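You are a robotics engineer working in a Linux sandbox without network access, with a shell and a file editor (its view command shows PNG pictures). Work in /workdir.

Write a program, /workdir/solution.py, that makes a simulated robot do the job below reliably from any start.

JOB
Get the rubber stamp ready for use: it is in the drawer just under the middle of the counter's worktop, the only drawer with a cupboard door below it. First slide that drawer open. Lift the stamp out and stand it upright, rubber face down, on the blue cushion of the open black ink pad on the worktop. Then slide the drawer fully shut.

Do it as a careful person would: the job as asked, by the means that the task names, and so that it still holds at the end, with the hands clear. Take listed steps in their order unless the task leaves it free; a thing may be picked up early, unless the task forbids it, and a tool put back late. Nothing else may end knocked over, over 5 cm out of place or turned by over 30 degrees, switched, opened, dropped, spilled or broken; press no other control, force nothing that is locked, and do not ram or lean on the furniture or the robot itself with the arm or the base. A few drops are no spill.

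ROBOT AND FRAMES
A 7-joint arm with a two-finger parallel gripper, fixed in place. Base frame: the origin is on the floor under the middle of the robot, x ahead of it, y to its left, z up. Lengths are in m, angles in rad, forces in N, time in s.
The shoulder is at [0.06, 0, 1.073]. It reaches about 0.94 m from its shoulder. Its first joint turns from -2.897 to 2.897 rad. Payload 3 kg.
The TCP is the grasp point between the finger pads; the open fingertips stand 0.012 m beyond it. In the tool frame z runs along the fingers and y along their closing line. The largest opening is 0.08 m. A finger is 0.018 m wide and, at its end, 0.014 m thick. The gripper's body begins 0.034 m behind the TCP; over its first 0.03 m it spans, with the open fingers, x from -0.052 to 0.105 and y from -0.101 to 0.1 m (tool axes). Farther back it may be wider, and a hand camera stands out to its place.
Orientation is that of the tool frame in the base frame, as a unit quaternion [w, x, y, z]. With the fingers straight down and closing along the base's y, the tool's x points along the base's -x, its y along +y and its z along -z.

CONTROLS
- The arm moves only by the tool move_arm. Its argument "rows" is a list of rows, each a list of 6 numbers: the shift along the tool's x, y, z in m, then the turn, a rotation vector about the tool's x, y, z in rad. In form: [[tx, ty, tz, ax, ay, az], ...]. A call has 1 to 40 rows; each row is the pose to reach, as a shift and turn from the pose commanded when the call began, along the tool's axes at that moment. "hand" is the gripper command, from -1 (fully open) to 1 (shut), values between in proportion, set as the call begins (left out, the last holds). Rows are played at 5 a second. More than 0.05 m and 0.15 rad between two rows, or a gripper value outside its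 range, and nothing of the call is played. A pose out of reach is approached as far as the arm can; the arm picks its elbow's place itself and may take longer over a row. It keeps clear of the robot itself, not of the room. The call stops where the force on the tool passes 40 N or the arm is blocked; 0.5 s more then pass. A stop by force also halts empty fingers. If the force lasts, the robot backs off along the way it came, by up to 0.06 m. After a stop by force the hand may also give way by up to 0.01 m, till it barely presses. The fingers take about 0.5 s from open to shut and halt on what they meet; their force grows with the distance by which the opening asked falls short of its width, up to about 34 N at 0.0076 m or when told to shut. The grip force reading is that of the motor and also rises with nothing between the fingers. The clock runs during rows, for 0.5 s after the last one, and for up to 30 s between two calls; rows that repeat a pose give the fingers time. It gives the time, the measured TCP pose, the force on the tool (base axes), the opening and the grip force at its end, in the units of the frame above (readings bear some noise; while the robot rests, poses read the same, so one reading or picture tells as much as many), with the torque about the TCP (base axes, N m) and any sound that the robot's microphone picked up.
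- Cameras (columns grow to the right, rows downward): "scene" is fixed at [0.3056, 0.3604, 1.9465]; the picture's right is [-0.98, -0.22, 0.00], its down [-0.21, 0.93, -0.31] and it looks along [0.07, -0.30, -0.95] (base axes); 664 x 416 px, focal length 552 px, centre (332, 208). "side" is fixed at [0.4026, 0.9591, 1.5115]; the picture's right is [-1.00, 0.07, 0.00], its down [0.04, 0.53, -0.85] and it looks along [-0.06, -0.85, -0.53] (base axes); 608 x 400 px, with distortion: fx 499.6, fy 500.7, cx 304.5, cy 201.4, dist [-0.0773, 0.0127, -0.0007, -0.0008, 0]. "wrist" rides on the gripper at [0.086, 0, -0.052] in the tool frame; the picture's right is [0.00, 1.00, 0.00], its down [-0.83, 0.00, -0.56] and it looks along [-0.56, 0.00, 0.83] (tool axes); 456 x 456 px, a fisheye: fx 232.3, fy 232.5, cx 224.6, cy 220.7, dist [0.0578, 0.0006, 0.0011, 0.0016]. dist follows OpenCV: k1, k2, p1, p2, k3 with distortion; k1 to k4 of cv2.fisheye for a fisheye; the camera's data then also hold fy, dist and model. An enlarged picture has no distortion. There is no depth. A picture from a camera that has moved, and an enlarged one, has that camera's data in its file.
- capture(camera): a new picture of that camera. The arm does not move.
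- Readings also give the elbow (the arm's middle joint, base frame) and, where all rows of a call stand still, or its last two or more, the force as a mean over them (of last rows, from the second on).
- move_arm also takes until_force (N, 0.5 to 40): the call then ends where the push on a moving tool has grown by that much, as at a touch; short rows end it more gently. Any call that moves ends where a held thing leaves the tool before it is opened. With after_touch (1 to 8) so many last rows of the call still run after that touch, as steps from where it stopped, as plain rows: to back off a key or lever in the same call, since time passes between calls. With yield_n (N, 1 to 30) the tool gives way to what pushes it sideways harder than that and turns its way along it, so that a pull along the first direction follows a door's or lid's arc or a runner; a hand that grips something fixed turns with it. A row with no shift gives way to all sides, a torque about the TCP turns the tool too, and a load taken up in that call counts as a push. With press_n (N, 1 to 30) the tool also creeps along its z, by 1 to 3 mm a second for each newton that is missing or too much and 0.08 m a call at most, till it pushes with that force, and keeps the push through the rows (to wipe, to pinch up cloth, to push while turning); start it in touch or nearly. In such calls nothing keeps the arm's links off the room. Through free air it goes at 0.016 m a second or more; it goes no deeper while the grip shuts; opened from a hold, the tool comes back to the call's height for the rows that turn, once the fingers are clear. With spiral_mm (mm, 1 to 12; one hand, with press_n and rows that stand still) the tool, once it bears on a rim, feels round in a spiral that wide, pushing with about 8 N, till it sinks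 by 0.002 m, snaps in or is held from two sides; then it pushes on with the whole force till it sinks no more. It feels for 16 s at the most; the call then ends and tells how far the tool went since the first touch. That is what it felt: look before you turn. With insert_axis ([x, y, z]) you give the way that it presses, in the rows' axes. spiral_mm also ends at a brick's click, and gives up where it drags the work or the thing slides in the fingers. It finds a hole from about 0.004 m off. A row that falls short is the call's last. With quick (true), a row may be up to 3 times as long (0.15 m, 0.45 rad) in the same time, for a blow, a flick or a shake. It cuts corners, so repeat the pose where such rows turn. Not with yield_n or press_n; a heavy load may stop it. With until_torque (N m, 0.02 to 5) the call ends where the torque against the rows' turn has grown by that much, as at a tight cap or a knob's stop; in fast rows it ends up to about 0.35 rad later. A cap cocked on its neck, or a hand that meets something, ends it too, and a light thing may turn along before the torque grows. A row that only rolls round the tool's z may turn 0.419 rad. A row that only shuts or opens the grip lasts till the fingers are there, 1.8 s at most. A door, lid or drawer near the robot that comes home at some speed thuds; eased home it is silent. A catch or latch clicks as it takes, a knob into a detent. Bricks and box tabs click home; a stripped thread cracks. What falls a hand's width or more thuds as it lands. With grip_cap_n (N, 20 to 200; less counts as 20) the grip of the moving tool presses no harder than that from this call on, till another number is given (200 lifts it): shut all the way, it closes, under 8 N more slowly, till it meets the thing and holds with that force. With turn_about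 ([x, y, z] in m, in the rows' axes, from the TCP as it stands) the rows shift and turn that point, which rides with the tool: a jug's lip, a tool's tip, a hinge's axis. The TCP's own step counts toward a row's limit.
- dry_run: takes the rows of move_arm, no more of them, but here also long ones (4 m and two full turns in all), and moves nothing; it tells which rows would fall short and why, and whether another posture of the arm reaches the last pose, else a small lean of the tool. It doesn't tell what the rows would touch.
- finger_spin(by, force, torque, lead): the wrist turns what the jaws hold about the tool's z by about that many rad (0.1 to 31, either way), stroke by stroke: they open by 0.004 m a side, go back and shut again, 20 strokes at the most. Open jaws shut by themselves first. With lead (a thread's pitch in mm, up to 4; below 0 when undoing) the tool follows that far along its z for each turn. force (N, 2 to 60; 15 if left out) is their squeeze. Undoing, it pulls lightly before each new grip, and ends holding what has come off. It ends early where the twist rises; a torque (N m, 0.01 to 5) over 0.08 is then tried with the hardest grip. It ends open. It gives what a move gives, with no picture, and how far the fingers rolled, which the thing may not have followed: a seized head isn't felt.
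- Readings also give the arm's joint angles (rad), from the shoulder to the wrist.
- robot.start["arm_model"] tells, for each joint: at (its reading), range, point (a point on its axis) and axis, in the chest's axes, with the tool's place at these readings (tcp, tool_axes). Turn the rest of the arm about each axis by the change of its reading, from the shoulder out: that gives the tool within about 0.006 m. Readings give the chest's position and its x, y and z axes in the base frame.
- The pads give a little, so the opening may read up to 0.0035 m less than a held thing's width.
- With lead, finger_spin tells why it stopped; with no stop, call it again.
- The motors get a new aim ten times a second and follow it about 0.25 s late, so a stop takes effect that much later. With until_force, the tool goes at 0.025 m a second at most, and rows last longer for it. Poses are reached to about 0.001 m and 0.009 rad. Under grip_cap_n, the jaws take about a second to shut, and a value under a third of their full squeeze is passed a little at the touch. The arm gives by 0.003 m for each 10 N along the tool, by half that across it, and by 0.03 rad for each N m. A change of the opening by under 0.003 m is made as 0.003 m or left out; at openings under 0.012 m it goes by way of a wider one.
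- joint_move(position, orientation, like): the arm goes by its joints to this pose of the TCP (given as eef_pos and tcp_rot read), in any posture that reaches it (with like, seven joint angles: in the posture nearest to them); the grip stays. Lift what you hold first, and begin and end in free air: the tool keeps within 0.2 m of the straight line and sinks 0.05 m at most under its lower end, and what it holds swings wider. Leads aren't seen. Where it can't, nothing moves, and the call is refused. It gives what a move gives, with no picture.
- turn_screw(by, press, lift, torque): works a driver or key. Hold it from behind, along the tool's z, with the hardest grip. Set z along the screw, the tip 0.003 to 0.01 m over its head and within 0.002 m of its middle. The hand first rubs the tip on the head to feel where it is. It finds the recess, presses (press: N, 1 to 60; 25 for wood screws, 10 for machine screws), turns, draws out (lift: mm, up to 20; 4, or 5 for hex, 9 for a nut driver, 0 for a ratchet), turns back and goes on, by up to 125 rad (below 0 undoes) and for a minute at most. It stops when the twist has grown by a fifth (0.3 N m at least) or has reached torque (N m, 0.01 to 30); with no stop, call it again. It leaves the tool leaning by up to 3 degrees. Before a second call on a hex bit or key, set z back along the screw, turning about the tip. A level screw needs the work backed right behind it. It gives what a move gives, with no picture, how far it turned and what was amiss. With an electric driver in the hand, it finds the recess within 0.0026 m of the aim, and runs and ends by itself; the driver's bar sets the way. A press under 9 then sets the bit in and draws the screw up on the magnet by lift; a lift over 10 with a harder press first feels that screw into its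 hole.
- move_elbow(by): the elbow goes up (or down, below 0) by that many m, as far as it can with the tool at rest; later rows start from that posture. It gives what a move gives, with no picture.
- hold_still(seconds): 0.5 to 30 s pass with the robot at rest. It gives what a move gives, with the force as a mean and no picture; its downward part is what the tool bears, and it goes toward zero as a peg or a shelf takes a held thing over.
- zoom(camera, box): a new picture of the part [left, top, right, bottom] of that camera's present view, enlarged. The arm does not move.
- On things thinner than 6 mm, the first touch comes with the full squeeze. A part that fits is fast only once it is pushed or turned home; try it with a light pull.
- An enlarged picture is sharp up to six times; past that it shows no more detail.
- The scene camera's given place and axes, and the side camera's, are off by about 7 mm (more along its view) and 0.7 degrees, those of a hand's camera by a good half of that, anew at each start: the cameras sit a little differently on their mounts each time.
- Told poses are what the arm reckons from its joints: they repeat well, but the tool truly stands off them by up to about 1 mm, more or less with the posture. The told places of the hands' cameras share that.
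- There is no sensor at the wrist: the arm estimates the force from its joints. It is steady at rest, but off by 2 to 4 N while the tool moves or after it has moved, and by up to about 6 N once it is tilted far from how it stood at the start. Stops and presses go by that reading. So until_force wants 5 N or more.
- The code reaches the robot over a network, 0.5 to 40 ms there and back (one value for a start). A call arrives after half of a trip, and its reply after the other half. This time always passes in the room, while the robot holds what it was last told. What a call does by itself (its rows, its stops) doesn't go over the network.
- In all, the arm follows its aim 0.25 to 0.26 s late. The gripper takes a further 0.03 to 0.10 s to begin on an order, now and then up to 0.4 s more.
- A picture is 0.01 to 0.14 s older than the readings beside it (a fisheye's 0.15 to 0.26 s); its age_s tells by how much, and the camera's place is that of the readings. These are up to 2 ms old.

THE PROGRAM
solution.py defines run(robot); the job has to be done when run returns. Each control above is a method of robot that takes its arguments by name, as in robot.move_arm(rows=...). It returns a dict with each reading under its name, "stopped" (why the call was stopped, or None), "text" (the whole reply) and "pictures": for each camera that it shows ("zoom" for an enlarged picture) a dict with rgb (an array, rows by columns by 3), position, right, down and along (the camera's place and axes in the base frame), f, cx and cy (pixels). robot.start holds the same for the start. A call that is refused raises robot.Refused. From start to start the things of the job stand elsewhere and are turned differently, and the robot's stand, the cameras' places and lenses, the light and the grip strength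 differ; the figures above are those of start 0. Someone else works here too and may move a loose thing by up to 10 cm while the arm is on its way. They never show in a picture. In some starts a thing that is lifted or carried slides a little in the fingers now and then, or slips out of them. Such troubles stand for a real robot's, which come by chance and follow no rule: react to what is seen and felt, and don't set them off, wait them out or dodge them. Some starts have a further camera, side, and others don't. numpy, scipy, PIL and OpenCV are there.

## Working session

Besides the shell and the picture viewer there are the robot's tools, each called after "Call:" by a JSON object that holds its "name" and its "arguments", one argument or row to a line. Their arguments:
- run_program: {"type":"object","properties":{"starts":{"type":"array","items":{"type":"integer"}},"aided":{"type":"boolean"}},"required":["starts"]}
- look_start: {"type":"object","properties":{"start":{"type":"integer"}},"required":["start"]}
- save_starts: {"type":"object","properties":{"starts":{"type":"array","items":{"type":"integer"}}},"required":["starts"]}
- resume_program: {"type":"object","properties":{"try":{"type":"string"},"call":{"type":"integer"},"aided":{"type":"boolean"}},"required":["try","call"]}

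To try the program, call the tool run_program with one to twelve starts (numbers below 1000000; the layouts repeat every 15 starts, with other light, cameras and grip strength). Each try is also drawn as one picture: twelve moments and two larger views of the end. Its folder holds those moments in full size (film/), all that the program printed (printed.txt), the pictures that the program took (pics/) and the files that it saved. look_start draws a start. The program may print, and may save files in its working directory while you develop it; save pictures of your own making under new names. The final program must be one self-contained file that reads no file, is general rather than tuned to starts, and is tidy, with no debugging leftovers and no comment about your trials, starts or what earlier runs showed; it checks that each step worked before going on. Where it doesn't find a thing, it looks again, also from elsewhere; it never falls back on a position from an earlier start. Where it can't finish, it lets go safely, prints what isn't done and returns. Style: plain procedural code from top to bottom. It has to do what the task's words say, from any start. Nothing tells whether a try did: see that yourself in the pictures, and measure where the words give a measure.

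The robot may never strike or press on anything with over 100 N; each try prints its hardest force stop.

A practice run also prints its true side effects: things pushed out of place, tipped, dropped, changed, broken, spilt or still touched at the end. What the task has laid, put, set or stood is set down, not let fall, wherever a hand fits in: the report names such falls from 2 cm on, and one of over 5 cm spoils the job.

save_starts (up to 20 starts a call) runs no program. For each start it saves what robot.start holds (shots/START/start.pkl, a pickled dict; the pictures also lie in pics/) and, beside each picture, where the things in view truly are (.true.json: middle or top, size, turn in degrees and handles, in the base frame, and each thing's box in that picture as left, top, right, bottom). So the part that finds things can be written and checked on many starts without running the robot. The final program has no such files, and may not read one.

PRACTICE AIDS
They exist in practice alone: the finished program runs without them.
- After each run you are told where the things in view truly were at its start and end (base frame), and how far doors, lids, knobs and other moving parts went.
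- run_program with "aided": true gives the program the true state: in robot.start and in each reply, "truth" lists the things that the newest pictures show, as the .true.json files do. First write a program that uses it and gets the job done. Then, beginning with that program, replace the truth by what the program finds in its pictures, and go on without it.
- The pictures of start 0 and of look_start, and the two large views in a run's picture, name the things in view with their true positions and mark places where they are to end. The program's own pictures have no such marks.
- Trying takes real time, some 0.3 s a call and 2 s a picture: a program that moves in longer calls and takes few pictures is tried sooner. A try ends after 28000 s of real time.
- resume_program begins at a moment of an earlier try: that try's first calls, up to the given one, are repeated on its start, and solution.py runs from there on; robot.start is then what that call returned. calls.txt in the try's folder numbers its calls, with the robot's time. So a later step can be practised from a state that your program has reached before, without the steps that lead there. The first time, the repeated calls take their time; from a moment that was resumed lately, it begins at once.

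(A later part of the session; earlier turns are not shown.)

```bash
cd /workdir; grep -v "^jm\|^  fit" runs/014_start6/log.txt | cut -c1-200 | head -42; echo; grep -v "^  fit" runs/014_start9/log.txt | cut -c1-230
```

```text
calib [ 0.006  0.003 -0.005] 0.8728
swing 0.0400 [ 0.517 -0.569  0.254  2.772 -0.63   0.52   1.255]
handle 0.0210 0.4897 0.0612
counter [0.629 0.293 0.   ] -0.7000
swing 0.0400 [ 0.528 -0.528  0.309  2.726 -0.627  0.559  1.322]
handle 0.0000 0.4861 0.1174
counter [0.631 0.293 0.   ] -0.6000
TRUE counter [-3.145  3.989] 0.6000
pull 0.4650 [0.57 1.   1.   1.   0.89 0.31 0.54 1.   1.   1.   0.89 0.31 0.51 0.82 0.82 0.82 0.82 0.31] (np.float64(-0.17), np.float64(-0.17)) [ 0.88   0.759  0.017  2.202 -2.064  1.495  1.407]
swing 0.0400 [ 0.88   0.759  0.017  2.202 -2.064  1.495  1.407]
jaws 0.0500 {} -> t=20.1 [0.533, 0.3111, 0.7959] F=[0.4, 2.0, 0.7] gap=0.0499 q=[0.885, 0.757, 0.012, 2.203, -2.063, 1.491, 1.408]  
go [0.631 0.293 0.796] {'until_force': 12} -> t=24.6 [0.6308, 0.2925, 0.7953] F=[0.2, -0.1, -0.5] gap=0.0499 q=[0.78, 0.833, -0.073, 2.016, -2.199, 1.349, 1.368]  
jaws 0 {'yield_n': 6} -> t=26.0 [0.6307, 0.2928, 0.796] F=[0.1, 0.0, -0.5] gap=0.0112 q=[0.778, 0.829, -0.072, 2.018, -2.201, 1.344, 1.372]  
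slide 0.4650 -> t=34.5 [0.1669, 0.2927, 0.7959] F=[3.2, -5.2, 0.5] gap=0.0112 q=[1.299, 0.775, 0.485, 2.445, -1.29, 1.887, 1.679]  
jaws 0.0500 {} -> t=36.2 [0.1669, 0.2927, 0.7959] F=[-0.3, 0.5, 0.5] gap=0.0503 q=[1.299, 0.775, 0.485, 2.447, -1.29, 1.887, 1.679]  
go [0.137 0.298 0.796] {} -> t=37.2 [0.136, 0.3007, 0.7968] F=[1.0, 0.4, -0.8] gap=0.0503 q=[1.346, 0.799, 0.518, 2.398, -1.229, 1.918, 1.677]  
go [0.136 0.301 0.877] {} -> t=38.3 [0.1361, 0.3001, 0.8763] F=[0.8, 0.2, 0.4] gap=0.0503 q=[1.285, 0.525, 0.628, 2.534, -1.157, 1.913, 1.546]  
stamp None None None 0.7000
swing 0.0365 [ 0.617 -0.284  0.071  2.324 -0.052  1.025  0.721]
stamp [0.489 0.175 0.82 ] [-0.001 -0.001  1.   ] -102.4043 0.9362
cushion [ 0.683 -0.178  0.924] -53.6000 0.9406
TRUE round [0.485, 0.176, 0.798] [[0.485, 0.176, 0.82]] -103.0000 0 [0.062, 0.032, 0.078] knob in tool [ -28.781 -118.569  283.903]
TRUE pad [0.688, -0.177, 0.924] -53.0000 (array([ 0.683, -0.178,  0.924]), np.float64(-0.9354964790689606))
stands [0.429 0.084 0.165] 1.0000
MOVE [ 0.057 -0.47   0.924] 1.0000 0.9166 0.0300 [ 0.431 -0.195 -0.042  2.416 -0.01   0.92  -1.426]
jaws 0.0600 {} -> t=48.8 [0.4313, 0.2949, 1.0999] F=[-0.5, -0.3, -1.1] gap=0.0601 q=[0.606, -0.284, 0.08, 2.325, -0.047, 1.025, 0.716]  
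swing 0.0400 [ 0.431 -0.195 -0.042  2.416 -0.01   0.92  -1.426]
stamp [0.486 0.176 0.82 ] [-0.001  0.001  1.   ] -104.4958 0.9565
go [0.486 0.176 1.025] {} -> t=56.4 [0.4862, 0.177, 1.0252] F=[-0.7, 0.4, -0.6] gap=0.0601 q=[0.485, -0.199, -0.089, 2.419, -0.024, 0.925, -1.403]  
go [0.486 0.176 0.864] {} -> t=58.1 [0.4858, 0.1766, 0.8644] F=[-0.7, -0.4, 1.1] gap=0.0601 q=[0.475, 0.134, -0.079, 2.531, 0.019, 0.48, -1.436]  
stamp [0.487 0.176 0.82 ] [-0.001 -0.     1.   ] -103.9500 0.9535
go [0.487 0.176 0.864] {} -> t=59.7 [0.4858, 0.1765, 0.8646] F=[-0.8, -0.6, 0.8] gap=0.0601 q=[0.475, 0.134, -0.079, 2.531, 0.019, 0.48, -1.436]  
go [0.487 0.176 0.824] {'until_force': 8} -> t=62.0 [0.4863, 0.1766, 0.8241] F=[0.0, 0.0, -0.2] gap=0.0601 q=[0.463, 0.248, -0.063, 2.522, 0.038, 0.375, -1.45]  
jaws 0 {} -> t=63.4 [0.4863, 0.1766, 0.8241] F=[-0.1, 0.1, -0.1] gap=0.0297 q=[0.463, 0.248, -0.063, 2.522, 0.038, 0.375, -1.45]  
TRUE gripped [0.486, 0.176, 0.799] [[0.486, 0.176, 0.82]] -103.0000 0 [0.062, 0.032, 0.078] knob in tool [-0.105  0.496  3.978]
TRUE pad [0.688, -0.177, 0.924] -53.0000 None
go [0.487 0.176 0.864] {} -> t=64.5 [0.4857, 0.1765, 0.864] F=[0.5, 0.8, -0.8] gap=0.0297 q=[0.464, 0.136, -0.068, 2.531, 0.017, 0.48, -1.435]  
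go [0.487 0.176 1.025] {} -> t=66.8 [0.4861, 0.1769, 1.0254] F=[-0.2, 0.0, -1.6] gap=0.0297 q=[0.452, -0.199, -0.058, 2.419, -0.016, 0.927, -1.41]  
carry [1. 1.]
go [0.487 0.176 1.025] {} -> t=67.6 [0.4861, 0.1769, 1.0254] F=[-0.1, -0.4, -1.3] gap=0.0297 q=[0.452, -0.201, -0.058, 2.419, -0.016, 0.925, -1.41]  
go [0.688 0.172 1.027] {} -> t=70.3 [0.6887, 0.1718, 1.0268] F=[0.0, 0.0, -1.2] gap=0.0293 q=[0.346, 0.356, -0.091, 1.703, 0.038, 1.093, -2.011]  
go [ 0.683 -0.178  1.029] {} -> t=73.1 [0.6835, -0.0342, 1.0281] F=[0.6, -1.1, 0.9] gap=0.0 q=[0.084, 0.271, -0.15, 1.827, 0.045, 1.049, -2.599] stopped in row 11: the held thing left the tool; the co

calib [-0.001  0.     0.002] 0.7806
swing 0.0400 [ 0.087 -0.479  0.165  2.711  0.92   0.492 -1.268]
jm [0.459 0.109 1.099] [ 0.141 -0.498  0.058  2.529  0.239  1.006 -0.187] -> t=4.0 [0.4596, 0.1088, 1.0988] F=[-1.1, 0.6, 0.0] gap=0.0799 q=[0.147, -0.499, 0.052, 2.531, 0.236, 1.004, -0.187]  
jm [0.473 0.13  1.09 ] [ 0.123 -0.492  0.094  2.589  0.466  0.835 -0.547] -> t=5.2 [0.4733, 0.1309, 1.0901] F=[-0.7, 1.2, -0.3] gap=0.0799 q=[0.138, -0.49, 0.082, 2.59, 0.459, 0.831, -0.541]  
jm [0.486 0.134 1.082] [ 0.105 -0.485  0.129  2.65   0.693  0.663 -0.907] -> t=6.4 [0.4862, 0.1329, 1.0818] F=[0.8, 1.4, 0.4] gap=0.0799 q=[0.12, -0.485, 0.113, 2.651, 0.681, 0.658, -0.899]  
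jm [0.495 0.12  1.07 ] [ 0.087 -0.479  0.165  2.711  0.92   0.492 -1.268] -> t=7.7 [0.4949, 0.1201, 1.0695] F=[-0.1, 1.5, -1.3] gap=0.0799 q=[0.099, -0.476, 0.152, 2.71, 0.92, 0.49, -1.265]  
handle 0.4020 0.4699 0.0935
counter [0.379 0.572 0.   ] 44.6000
swing 0.0400 [ 1.125 -0.602  0.113  2.844 -0.615  0.366  0.978]
jm [0.449 0.209 1.068] [ 0.355 -0.508  0.142  2.744  0.536  0.459 -0.704] -> t=12.2 [0.4486, 0.209, 1.0678] F=[-0.2, 2.1, -0.5] gap=0.0799 q=[0.353, -0.508, 0.145, 2.742, 0.541, 0.463, -0.709]  
jm [0.385 0.289 1.068] [ 0.612 -0.539  0.133  2.777  0.153  0.428 -0.143] -> t=13.8 [0.3846, 0.2888, 1.0687] F=[-1.7, 1.7, -0.3] gap=0.0799 q=[0.609, -0.539, 0.134, 2.775, 0.159, 0.429, -0.147]  
jm [0.301 0.354 1.07 ] [ 0.868 -0.571  0.123  2.811 -0.231  0.397  0.418] -> t=15.3 [0.3016, 0.3536, 1.0695] F=[1.2, 1.4, -1.1] gap=0.0799 q=[0.853, -0.571, 0.14, 2.812, -0.206, 0.393, 0.398]  
jm [0.201 0.397 1.07 ] [ 1.125 -0.602  0.113  2.844 -0.615  0.366  0.978] -> t=16.8 [0.2008, 0.397, 1.0704] F=[0.9, 0.3, -0.1] gap=0.0799 q=[1.093, -0.607, 0.152, 2.847, -0.578, 0.358, 0.955]  
handle 0.0030 0.4535 0.1432
counter [0.374 0.571 0.   ] 44.8000
TRUE counter [9.595 8.219] 0.2000
pull 0.4357 [0.   0.   0.   0.   0.   0.31 0.   0.   0.   0.   0.   0.31 0.   0.   0.   0.   0.   0.31] (np.float64(-0.01), np.float64(-1.05)) [ 1.499  0.707 -0.16   2.384 -2.536  1.464  1.623]
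swing 0.0400 [ 1.499  0.707 -0.16   2.384 -2.536  1.464  1.623]
jm [0.231 0.386 0.971] [ 1.195 -0.279  0.074  2.731 -1.068  0.635  1.122] -> t=21.9 [0.2317, 0.3869, 0.9716] F=[-0.3, 1.8, -1.0] gap=0.0799 q=[1.148, -0.279, 0.12, 2.731, -1.051, 0.623, 1.114]  
jm [0.285 0.389 0.906] [ 1.296  0.05  -0.004  2.615 -1.557  0.911  1.289] -> t=23.3 [0.2854, 0.3891, 0.9062] F=[-0.4, 0.4, -1.8] gap=0.0799 q=[1.185, 0.047, 0.106, 2.616, -1.562, 0.915, 1.288]  
jm [0.323 0.434 0.857] [ 1.398  0.378 -0.082  2.499 -2.047  1.188  1.456] -> t=24.7 [0.323, 0.4342, 0.8572] F=[-0.4, -1.4, -0.3] gap=0.0799 q=[1.351, 0.379, -0.035, 2.499, -2.051, 1.203, 1.452]  
jm [0.302 0.502 0.796] [ 1.499  0.707 -0.16   2.384 -2.536  1.464  1.623] -> t=26.1 [0.3022, 0.502, 0.7957] F=[-0.1, 0.1, -2.0] gap=0.0799 q=[1.454, 0.703, -0.122, 2.384, -2.552, 1.48, 1.606]  
jaws 0.0500 {} -> t=27.4 [0.3023, 0.5015, 0.7959] F=[-0.1, -0.4, -1.6] gap=0.0502 q=[1.454, 0.703, -0.122, 2.386, -2.553, 1.482, 1.606]  
go [0.374 0.571 0.796] {'until_force': 12} -> t=32.0 [0.374, 0.571, 0.7965] F=[-0.7, -0.5, 0.5] gap=0.0502 q=[1.377, 0.803, -0.178, 2.1, -2.644, 1.295, 1.567]  
jaws 0 {'yield_n': 6} -> t=33.3 [0.374, 0.5709, 0.7954] F=[-1.2, -0.6, 0.3] gap=0.0112 q=[1.377, 0.806, -0.178, 2.1, -2.644, 1.295, 1.567]  
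slide 0.1500 -> t=37.2 [0.2688, 0.4654, 0.7957] F=[3.8, 0.4, -3.4] gap=0.0112 q=[1.48, 0.67, -0.072, 2.508, -2.489, 1.573, 1.625]  
jaws 0.0400 {} -> t=39.0 [0.2688, 0.4654, 0.7957] F=[-0.8, -0.9, -1.7] gap=0.0403 q=[1.478, 0.67, -0.072, 2.508, -2.491, 1.573, 1.625]  
go [0.236 0.508 0.796] {'until_force': 12} -> t=41.7 [0.2338, 0.5075, 0.7966] F=[-1.0, -1.8, -1.0] gap=0.0403 q=[1.464, 0.939, 0.192, 1.801, -1.375, 1.813, 1.204]  
jaws 0 {'yield_n': 6} -> t=43.1 [0.2335, 0.5076, 0.7955] F=[0.0, -1.2, -1.2] gap=0.0116 q=[1.464, 0.941, 0.192, 1.799, -1.375, 1.813, 1.204]  
slide 0.4357 -> t=49.2 [0.0327, 0.3062, 0.7958] F=[4.6, -1.2, -3.0] gap=0.0116 q=[1.663, 0.836, 0.445, 2.194, -0.918, 1.927, 1.644]  
jaws 0.0500 {} -> t=51.0 [0.0328, 0.3062, 0.7958] F=[0.2, -2.1, -3.0] gap=0.0505 q=[1.663, 0.836, 0.445, 2.194, -0.918, 1.927, 1.644]  
go [0.004 0.314 0.796] {} -> t=51.9 [0.002, 0.3143, 0.7966] F=[-0.3, -0.3, -2.9] gap=0.0505 q=[1.71, 0.867, 0.461, 2.117, -0.88, 1.97, 1.635]  
go [0.004 0.314 0.876] {} -> t=53.0 [0.003, 0.3138, 0.8765] F=[-1.4, -1.1, -3.4] gap=0.0505 q=[1.665, 0.641, 0.534, 2.232, -0.829, 2.023, 1.543]  
stamp None None None 0.7000
swing 0.0000 [ 1.055 -0.328  0.139  2.367  0.006  1.008  0.403]
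jm [0.048 0.331 0.898] [ 1.512  0.399  0.435  2.266 -0.62   1.769  1.258] -> t=54.3 [0.0475, 0.3313, 0.8979] F=[-1.3, -0.2, -3.3] gap=0.0505 q=[1.499, 0.401, 0.449, 2.265, -0.623, 1.772, 1.258]  
jm [0.09  0.365 0.932] [ 1.36   0.157  0.336  2.299 -0.412  1.515  0.973] -> t=55.5 [0.0897, 0.3651, 0.932] F=[-1.8, -0.3, -0.3] gap=0.0505 q=[1.283, 0.164, 0.414, 2.297, -0.422, 1.522, 0.986]  
jm [0.148 0.408 0.996] [ 1.207 -0.086  0.238  2.333 -0.203  1.262  0.688] -> t=56.6 [0.1479, 0.4078, 0.9966] F=[0.3, -0.2, -1.8] gap=0.0505 q=[1.131, -0.086, 0.314, 2.332, -0.195, 1.264, 0.682]  
jm [0.232 0.43  1.1  ] [ 1.055 -0.328  0.139  2.367  0.006  1.008  0.403] -> t=57.7 [0.2326, 0.4306, 1.1006] F=[-0.2, 1.1, -1.1] gap=0.0505 q=[1.042, -0.328, 0.15, 2.365, 0.01, 1.009, 0.396]  
stamp [0.435 0.511 0.82 ] [0.    0.001 1.   ] -122.9994 0.9243
cushion [0.662 0.416 0.924] -5.2000 0.9694
TRUE round [0.436, 0.516, 0.798] [[0.436, 0.516, 0.82]] 58.0000 0 [0.062, 0.032, 0.078] knob in tool [-174.802  -83.075  299.906]
TRUE pad [0.672, 0.421, 0.924] 174.0000 (array([0.662, 0.416, 0.924]), np.float64(-0.09075712110370526))
stands [0.26  0.106 0.165] 1.0000
MOVE [-0.16   0.     0.759] 1.0000 0.0113 0.0300 [ 1.052 -0.093 -0.017  2.475 -2.132  0.557 -0.699]
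jaws 0.0600 {} -> t=66.0 [0.2323, 0.4307, 1.1001] F=[-0.4, 1.1, -1.0] gap=0.0604 q=[1.04, -0.326, 0.152, 2.365, 0.007, 1.009, 0.4]  
swing 0.0400 [ 1.052 -0.093 -0.017  2.475 -2.132  0.557 -0.699]
jm [0.308 0.421 1.086] [ 1.043 -0.268  0.11   2.393 -0.528  0.896  0.125] -> t=67.5 [0.3079, 0.4215, 1.0855] F=[0.0, 0.2, -0.3] gap=0.0604 q=[1.021, -0.267, 0.131, 2.393, -0.524, 0.892, 0.12]  
jm [0.354 0.43  1.08 ] [ 1.046 -0.209  0.068  2.42  -1.063  0.783 -0.15 ] -> t=69.0 [0.3535, 0.43, 1.0795] F=[-1.3, -0.9, -0.9] gap=0.0604 q=[1.012, -0.209, 0.099, 2.421, -1.054, 0.777, -0.155]  
jm [0.369 0.446 1.062] [ 1.049 -0.151  0.025  2.448 -1.598  0.67  -0.425] -> t=70.4 [0.3693, 0.446, 1.0619] F=[0.0, -0.1, -0.5] gap=0.0604 q=[1.049, -0.15, 0.026, 2.447, -1.6, 0.672, -0.426]  
jm [0.362 0.453 1.025] [ 1.052 -0.093 -0.017  2.475 -2.132  0.557 -0.699] -> t=71.9 [0.3625, 0.4522, 1.0249] F=[-1.1, 0.0, -0.2] gap=0.0604 q=[1.009, -0.093, 0.026, 2.475, -2.129, 0.553, -0.7]  
stamp [0.437 0.52  0.82 ] [ 0.001 -0.001  1.   ] -121.9682 0.9501
go [0.359 0.456 1.025] {} -> t=73.3 [0.3591, 0.4563, 1.0249] F=[-1.1, -0.6, -0.9] gap=0.0604 q=[1.014, -0.089, 0.033, 2.471, -2.115, 0.56, -0.709]  
go [0.404 0.501 0.84 ] {} -> t=75.2 [0.4042, 0.5022, 0.8397] F=[-1.5, -1.1, -0.2] gap=0.0604 q=[1.021, 0.489, 0.038, 2.21, -2.412, 0.784, -0.339]  
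stamp [0.436 0.518 0.82 ] [ 0.001 -0.     1.   ] 58.2545 0.9459
go [0.403 0.499 0.84 ] {} -> t=76.7 [0.4025, 0.4994, 0.8399] F=[-1.8, -0.7, -0.5] gap=0.0604 q=[1.021, 0.482, 0.038, 2.22, -2.414, 0.785, -0.337]  
go [0.434 0.517 0.823] {'until_force': 8} -> t=78.8 [0.4343, 0.5176, 0.8231] F=[-0.7, 0.5, -1.5] gap=0.0604 q=[0.991, 0.583, 0.03, 2.093, -2.443, 0.752, -0.342]  
jaws 0 {} -> t=80.2 [0.4342, 0.5177, 0.8232] F=[-0.6, 0.5, -1.5] gap=0.0304 q=[0.991, 0.583, 0.03, 2.093, -2.443, 0.752, -0.342]  
TRUE gripped [0.435, 0.517, 0.799] [[0.434, 0.518, 0.821]] 58.0000 1 [0.062, 0.032, 0.078] knob in tool [-1.553 -1.161  1.131]
TRUE pad [0.672, 0.421, 0.924] 174.0000 None
go [0.403 0.499 0.84 ] {} -> t=81.1 [0.4027, 0.4995, 0.8397] F=[0.0, -0.5, -1.1] gap=0.0304 q=[1.014, 0.482, 0.044, 2.22, -2.419, 0.785, -0.335]  
go [0.359 0.456 1.025] {} -> t=83.7 [0.3588, 0.4557, 1.0246] F=[-0.1, 0.0, -1.0] gap=0.0304 q=[0.993, -0.091, 0.054, 2.473, -2.119, 0.557, -0.703]  
carry [0.815]
go [0.359 0.456 1.025] {} -> t=84.4 [0.3589, 0.456, 1.0247] F=[-0.2, 0.0, -0.8] gap=0.0304 q=[0.993, -0.089, 0.054, 2.471, -2.121, 0.559, -0.702]  
go [0.293 0.466 1.025] {} -> t=86.2 [0.2926, 0.4662, 1.0248] F=[0.4, -1.0, -3.4] gap=0.0304 q=[1.141, 0.0, 0.255, 2.388, -1.386, 1.136, -0.84]  
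go [0.227 0.477 1.025] {} -> t=87.9 [0.2265, 0.4767, 1.0249] F=[0.1, 0.4, -2.9] gap=0.0304 q=[1.257, 0.257, 0.344, 2.033, -0.977, 1.677, -0.695]  
go [0.259 0.459 0.843] {} -> t=90.5 [0.2586, 0.4598, 0.8428] F=[-1.1, -0.4, -2.2] gap=0.0304 q=[1.272, 0.583, 0.229, 2.053, -1.101, 1.466, -0.431]  
inhand (np.float64(0.0008833492690005544), np.float64(0.018437247702848103)) 0.9400
go [0.26  0.459 0.834] {} -> t=91.6 [0.2596, 0.4589, 0.834] F=[-1.0, -0.8, -1.9] gap=0.0304 q=[1.262, 0.592, 0.229, 2.054, -1.101, 1.44, -0.431]  
go [0.26  0.459 0.814] {'until_force': 6} -> t=95.0 [0.2598, 0.4595, 0.8233] F=[-1.0, 0.2, -0.2] gap=0.0304 q=[1.264, 0.62, 0.225, 2.044, -1.108, 1.435, -0.417] stopped in row 14: the force on the tool changed by as much as was as
setdown [0.    0.001 0.001]
TRUE down [0.26, 0.459, 0.799] [[0.26, 0.46, 0.821]] 0.0000 1 [0.062, 0.032, 0.078] knob in tool [-2.091 -0.542  0.955]
TRUE pad [0.672, 0.421, 0.924] 174.0000 None
jaws 0.0600 {} -> t=96.4 [0.2598, 0.4595, 0.8233] F=[-1.0, 0.2, -0.3] gap=0.0601 q=[1.264, 0.62, 0.225, 2.044, -1.108, 1.435, -0.417]  
go [0.228 0.477 0.841] {} -> t=97.6 [0.2286, 0.4761, 0.8406] F=[0.3, -0.6, -2.2] gap=0.0601 q=[1.302, 0.613, 0.258, 2.0, -1.056, 1.499, -0.435]  
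go [0.228 0.477 1.025] {} -> t=100.1 [0.2277, 0.4756, 1.0247] F=[0.0, 0.1, -0.8] gap=0.0601 q=[1.267, 0.244, 0.323, 2.039, -0.962, 1.656, -0.709]  
stamp [0.264 0.458 0.82 ] [-0. -0.  1.] 179.8202 0.9477
cushion [0.681 0.42  0.924] -6.2000 0.9959
TRUE round [0.26, 0.459, 0.798] [[0.26, 0.459, 0.82]] 0.0000 0 [0.062, 0.032, 0.078] knob in tool [-168.151   -0.263  122.764]
TRUE pad [0.672, 0.421, 0.924] 174.0000 (array([0.681, 0.42 , 0.924]), np.float64(-0.10821041362364847))
stands [0.449 0.024 0.165] 1.0000
MOVE [ 0.111 -0.324  0.924] 1.0000 0.9946 0.0300 [ 1.166 -0.083 -0.015  2.292 -0.002  0.932  0.37 ]
jaws 0.0600 {} -> t=105.9 [0.2277, 0.4757, 1.0245] F=[-0.2, 0.1, -0.7] gap=0.0601 q=[1.267, 0.246, 0.323, 2.039, -0.963, 1.658, -0.707]  
swing 0.0400 [ 1.166 -0.083 -0.015  2.292 -0.002  0.932  0.37 ]
jm [0.231 0.454 1.003] [ 1.242  0.164  0.239  2.102 -0.723  1.476 -0.438] -> t=107.0 [0.232, 0.4538, 1.0032] F=[-0.8, -0.6, -3.0] gap=0.0601 q=[1.187, 0.166, 0.295, 2.101, -0.73, 1.482, -0.431]  
jm [0.233 0.447 0.995] [ 1.217  0.082  0.154  2.166 -0.482  1.295 -0.168] -> t=108.1 [0.2332, 0.4468, 0.9953] F=[-0.2, 0.8, -1.2] gap=0.0601 q=[1.112, 0.082, 0.258, 2.166, -0.489, 1.293, -0.161]  
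jm [0.241 0.451 1.003] [ 1.191 -0.     0.07   2.229 -0.242  1.113  0.101] -> t=109.2 [0.2407, 0.4506, 1.0024] F=[-1.2, 0.7, -0.6] gap=0.0601 q=[1.045, 0.003, 0.216, 2.225, -0.241, 1.121, 0.101]  
jm [0.264 0.458 1.025] [ 1.166 -0.083 -0.015  2.292 -0.002  0.932  0.37 ] -> t=110.3 [0.2646, 0.4585, 1.0254] F=[-0.1, 3.0, -1.1] gap=0.0601 q=[1.175, -0.079, -0.023, 2.286, -0.002, 0.937, 0.374]  
stamp [0.259 0.457 0.82 ] [0.001 0.001 1.   ] -179.8128 0.9621
go [0.259 0.457 1.025] {} -> t=112.9 [0.2591, 0.4561, 1.0248] F=[0.0, 2.0, -1.6] gap=0.0601 q=[1.176, -0.096, -0.016, 2.309, -0.005, 0.925, 0.38]  
go [0.259 0.457 0.864] {} -> t=114.7 [0.2601, 0.4563, 0.8637] F=[-0.7, 0.9, 0.6] gap=0.0601 q=[1.148, 0.218, 0.01, 2.409, -0.007, 0.513, 0.38]  
stamp [0.261 0.461 0.82 ] [ 0.001 -0.     1.   ] -179.4120 0.9426
go [0.261 0.461 0.864] {} -> t=116.3 [0.2616, 0.4612, 0.8632] F=[-0.5, -0.2, -0.2] gap=0.0601 q=[1.148, 0.229, 0.01, 2.393, -0.009, 0.517, 0.382]  
go [0.261 0.461 0.824] {'until_force': 8} -> t=118.7 [0.2612, 0.4612, 0.8236] F=[-0.9, 0.6, 0.3] gap=0.0601 q=[1.145, 0.328, 0.014, 2.386, -0.014, 0.424, 0.387]  
jaws 0 {} -> t=120.0 [0.2612, 0.4612, 0.8236] F=[-0.9, 0.5, 0.1] gap=0.0294 q=[1.145, 0.328, 0.014, 2.386, -0.014, 0.424, 0.387]  
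TRUE gripped [0.259, 0.459, 0.799] [[0.259, 0.459, 0.82]] 0.0000 0 [0.062, 0.032, 0.078] knob in tool [2.994 0.461 4.022]
TRUE pad [0.672, 0.421, 0.924] 174.0000 None
go [0.261 0.461 0.864] {} -> t=121.2 [0.2613, 0.4606, 0.8635] F=[-1.7, 1.7, -0.3] gap=0.0294 q=[1.138, 0.227, 0.021, 2.393, -0.012, 0.518, 0.386]  
go [0.261 0.461 1.025] {} -> t=123.5 [0.2612, 0.4599, 1.0248] F=[1.3, 2.2, -2.7] gap=0.0294 q=[1.11, -0.084, 0.047, 2.295, 0.003, 0.927, 0.374]  
carry [1. 1.]
go [0.261 0.461 1.025] {} -> t=124.3 [0.2614, 0.4599, 1.0245] F=[1.4, 2.2, -2.6] gap=0.0294 q=[1.11, -0.084, 0.047, 2.295, 0.003, 0.927, 0.374]  
go [0.5   0.527 1.027] {} -> t=127.4 [0.4994, 0.5272, 1.0269] F=[0.4, 1.2, -1.0] gap=0.0294 q=[0.969, 0.464, -0.115, 1.539, 0.061, 1.14, 0.119]  
go [0.681 0.42  1.029] {} -> t=130.3 [0.6809, 0.4197, 1.0291] F=[-1.7, 1.5, -0.3] gap=0.0294 q=[0.693, 0.717, -0.154, 1.127, 0.105, 1.302, -0.12]  
go [0.681 0.42  1.009] {} -> t=131.3 [0.6812, 0.4197, 1.0091] F=[0.0, 2.5, -1.8] gap=0.0294 q=[0.693, 0.724, -0.15, 1.164, 0.105, 1.255, -0.122]  
inhand (np.float64(0.001460691007307797), np.float64(0.03255969042100331)) 0.9321
cushion [0.673 0.42  0.924] -6.2000 0.9959
go [0.673 0.42  1.002] {} -> t=133.3 [0.6733, 0.4207, 1.0021] F=[2.3, 1.2, 0.4] gap=0.0294 q=[0.716, 0.703, -0.162, 1.218, 0.091, 1.225, -0.075]  
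go [0.673 0.42  0.982] {'until_force': 6} -> t=137.9 [0.6737, 0.4214, 0.9883] F=[0.6, 1.6, 0.2] gap=0.0294 q=[0.735, 0.719, -0.192, 1.234, 0.119, 1.199, -0.089] stopped in row 20: the force on the tool changed by as much as was as
setdown [ 0.001  0.001 -0.002]
TRUE down [0.671, 0.419, 0.963] [[0.671, 0.419, 0.985]] -9.0000 1 [0.062, 0.032, 0.078] knob in tool [ 3.604 -0.288  3.297]
TRUE pad [0.673, 0.421, 0.924] 174.0000 None
jaws 0.0600 {} -> t=139.2 [0.6737, 0.4214, 0.9883] F=[0.9, 1.6, -0.4] gap=0.0604 q=[0.735, 0.719, -0.192, 1.234, 0.119, 1.199, -0.089]  
go [0.673 0.422 1.028] {} -> t=140.2 [0.6729, 0.4217, 1.0282] F=[1.1, 1.7, -1.2] gap=0.0604 q=[0.731, 0.693, -0.19, 1.175, 0.11, 1.283, -0.084]  
go [0.673 0.422 1.028] {} -> t=140.9 [0.6728, 0.4216, 1.0281] F=[1.2, 1.8, -0.8] gap=0.0604 q=[0.731, 0.693, -0.19, 1.173, 0.11, 1.283, -0.084]  
stamp [0.672 0.419 0.984] [ 0.002 -0.007  1.   ] 172.2479 0.9358
cushion [0.673 0.42  0.924] -6.2000 0.9860
TRUE round [0.671, 0.418, 0.963] [[0.671, 0.418, 0.985]] -9.0000 0 [0.062, 0.032, 0.078] knob in tool [ 4.197 -1.093 43.307]
TRUE pad [0.673, 0.421, 0.924] 174.0000 (array([0.673, 0.42 , 0.924]), np.float64(-0.10821041362364847))
stands [0.03  0.015 0.002] 1.0000
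jaws 0.0500 {} -> t=144.6 [0.6728, 0.4216, 1.0281] F=[1.3, 1.9, -0.9] gap=0.0505 q=[0.731, 0.693, -0.19, 1.173, 0.11, 1.283, -0.084]  
swing -0.0015 [ 1.665  0.641  0.534  2.232 -0.829  2.023  1.543]
```

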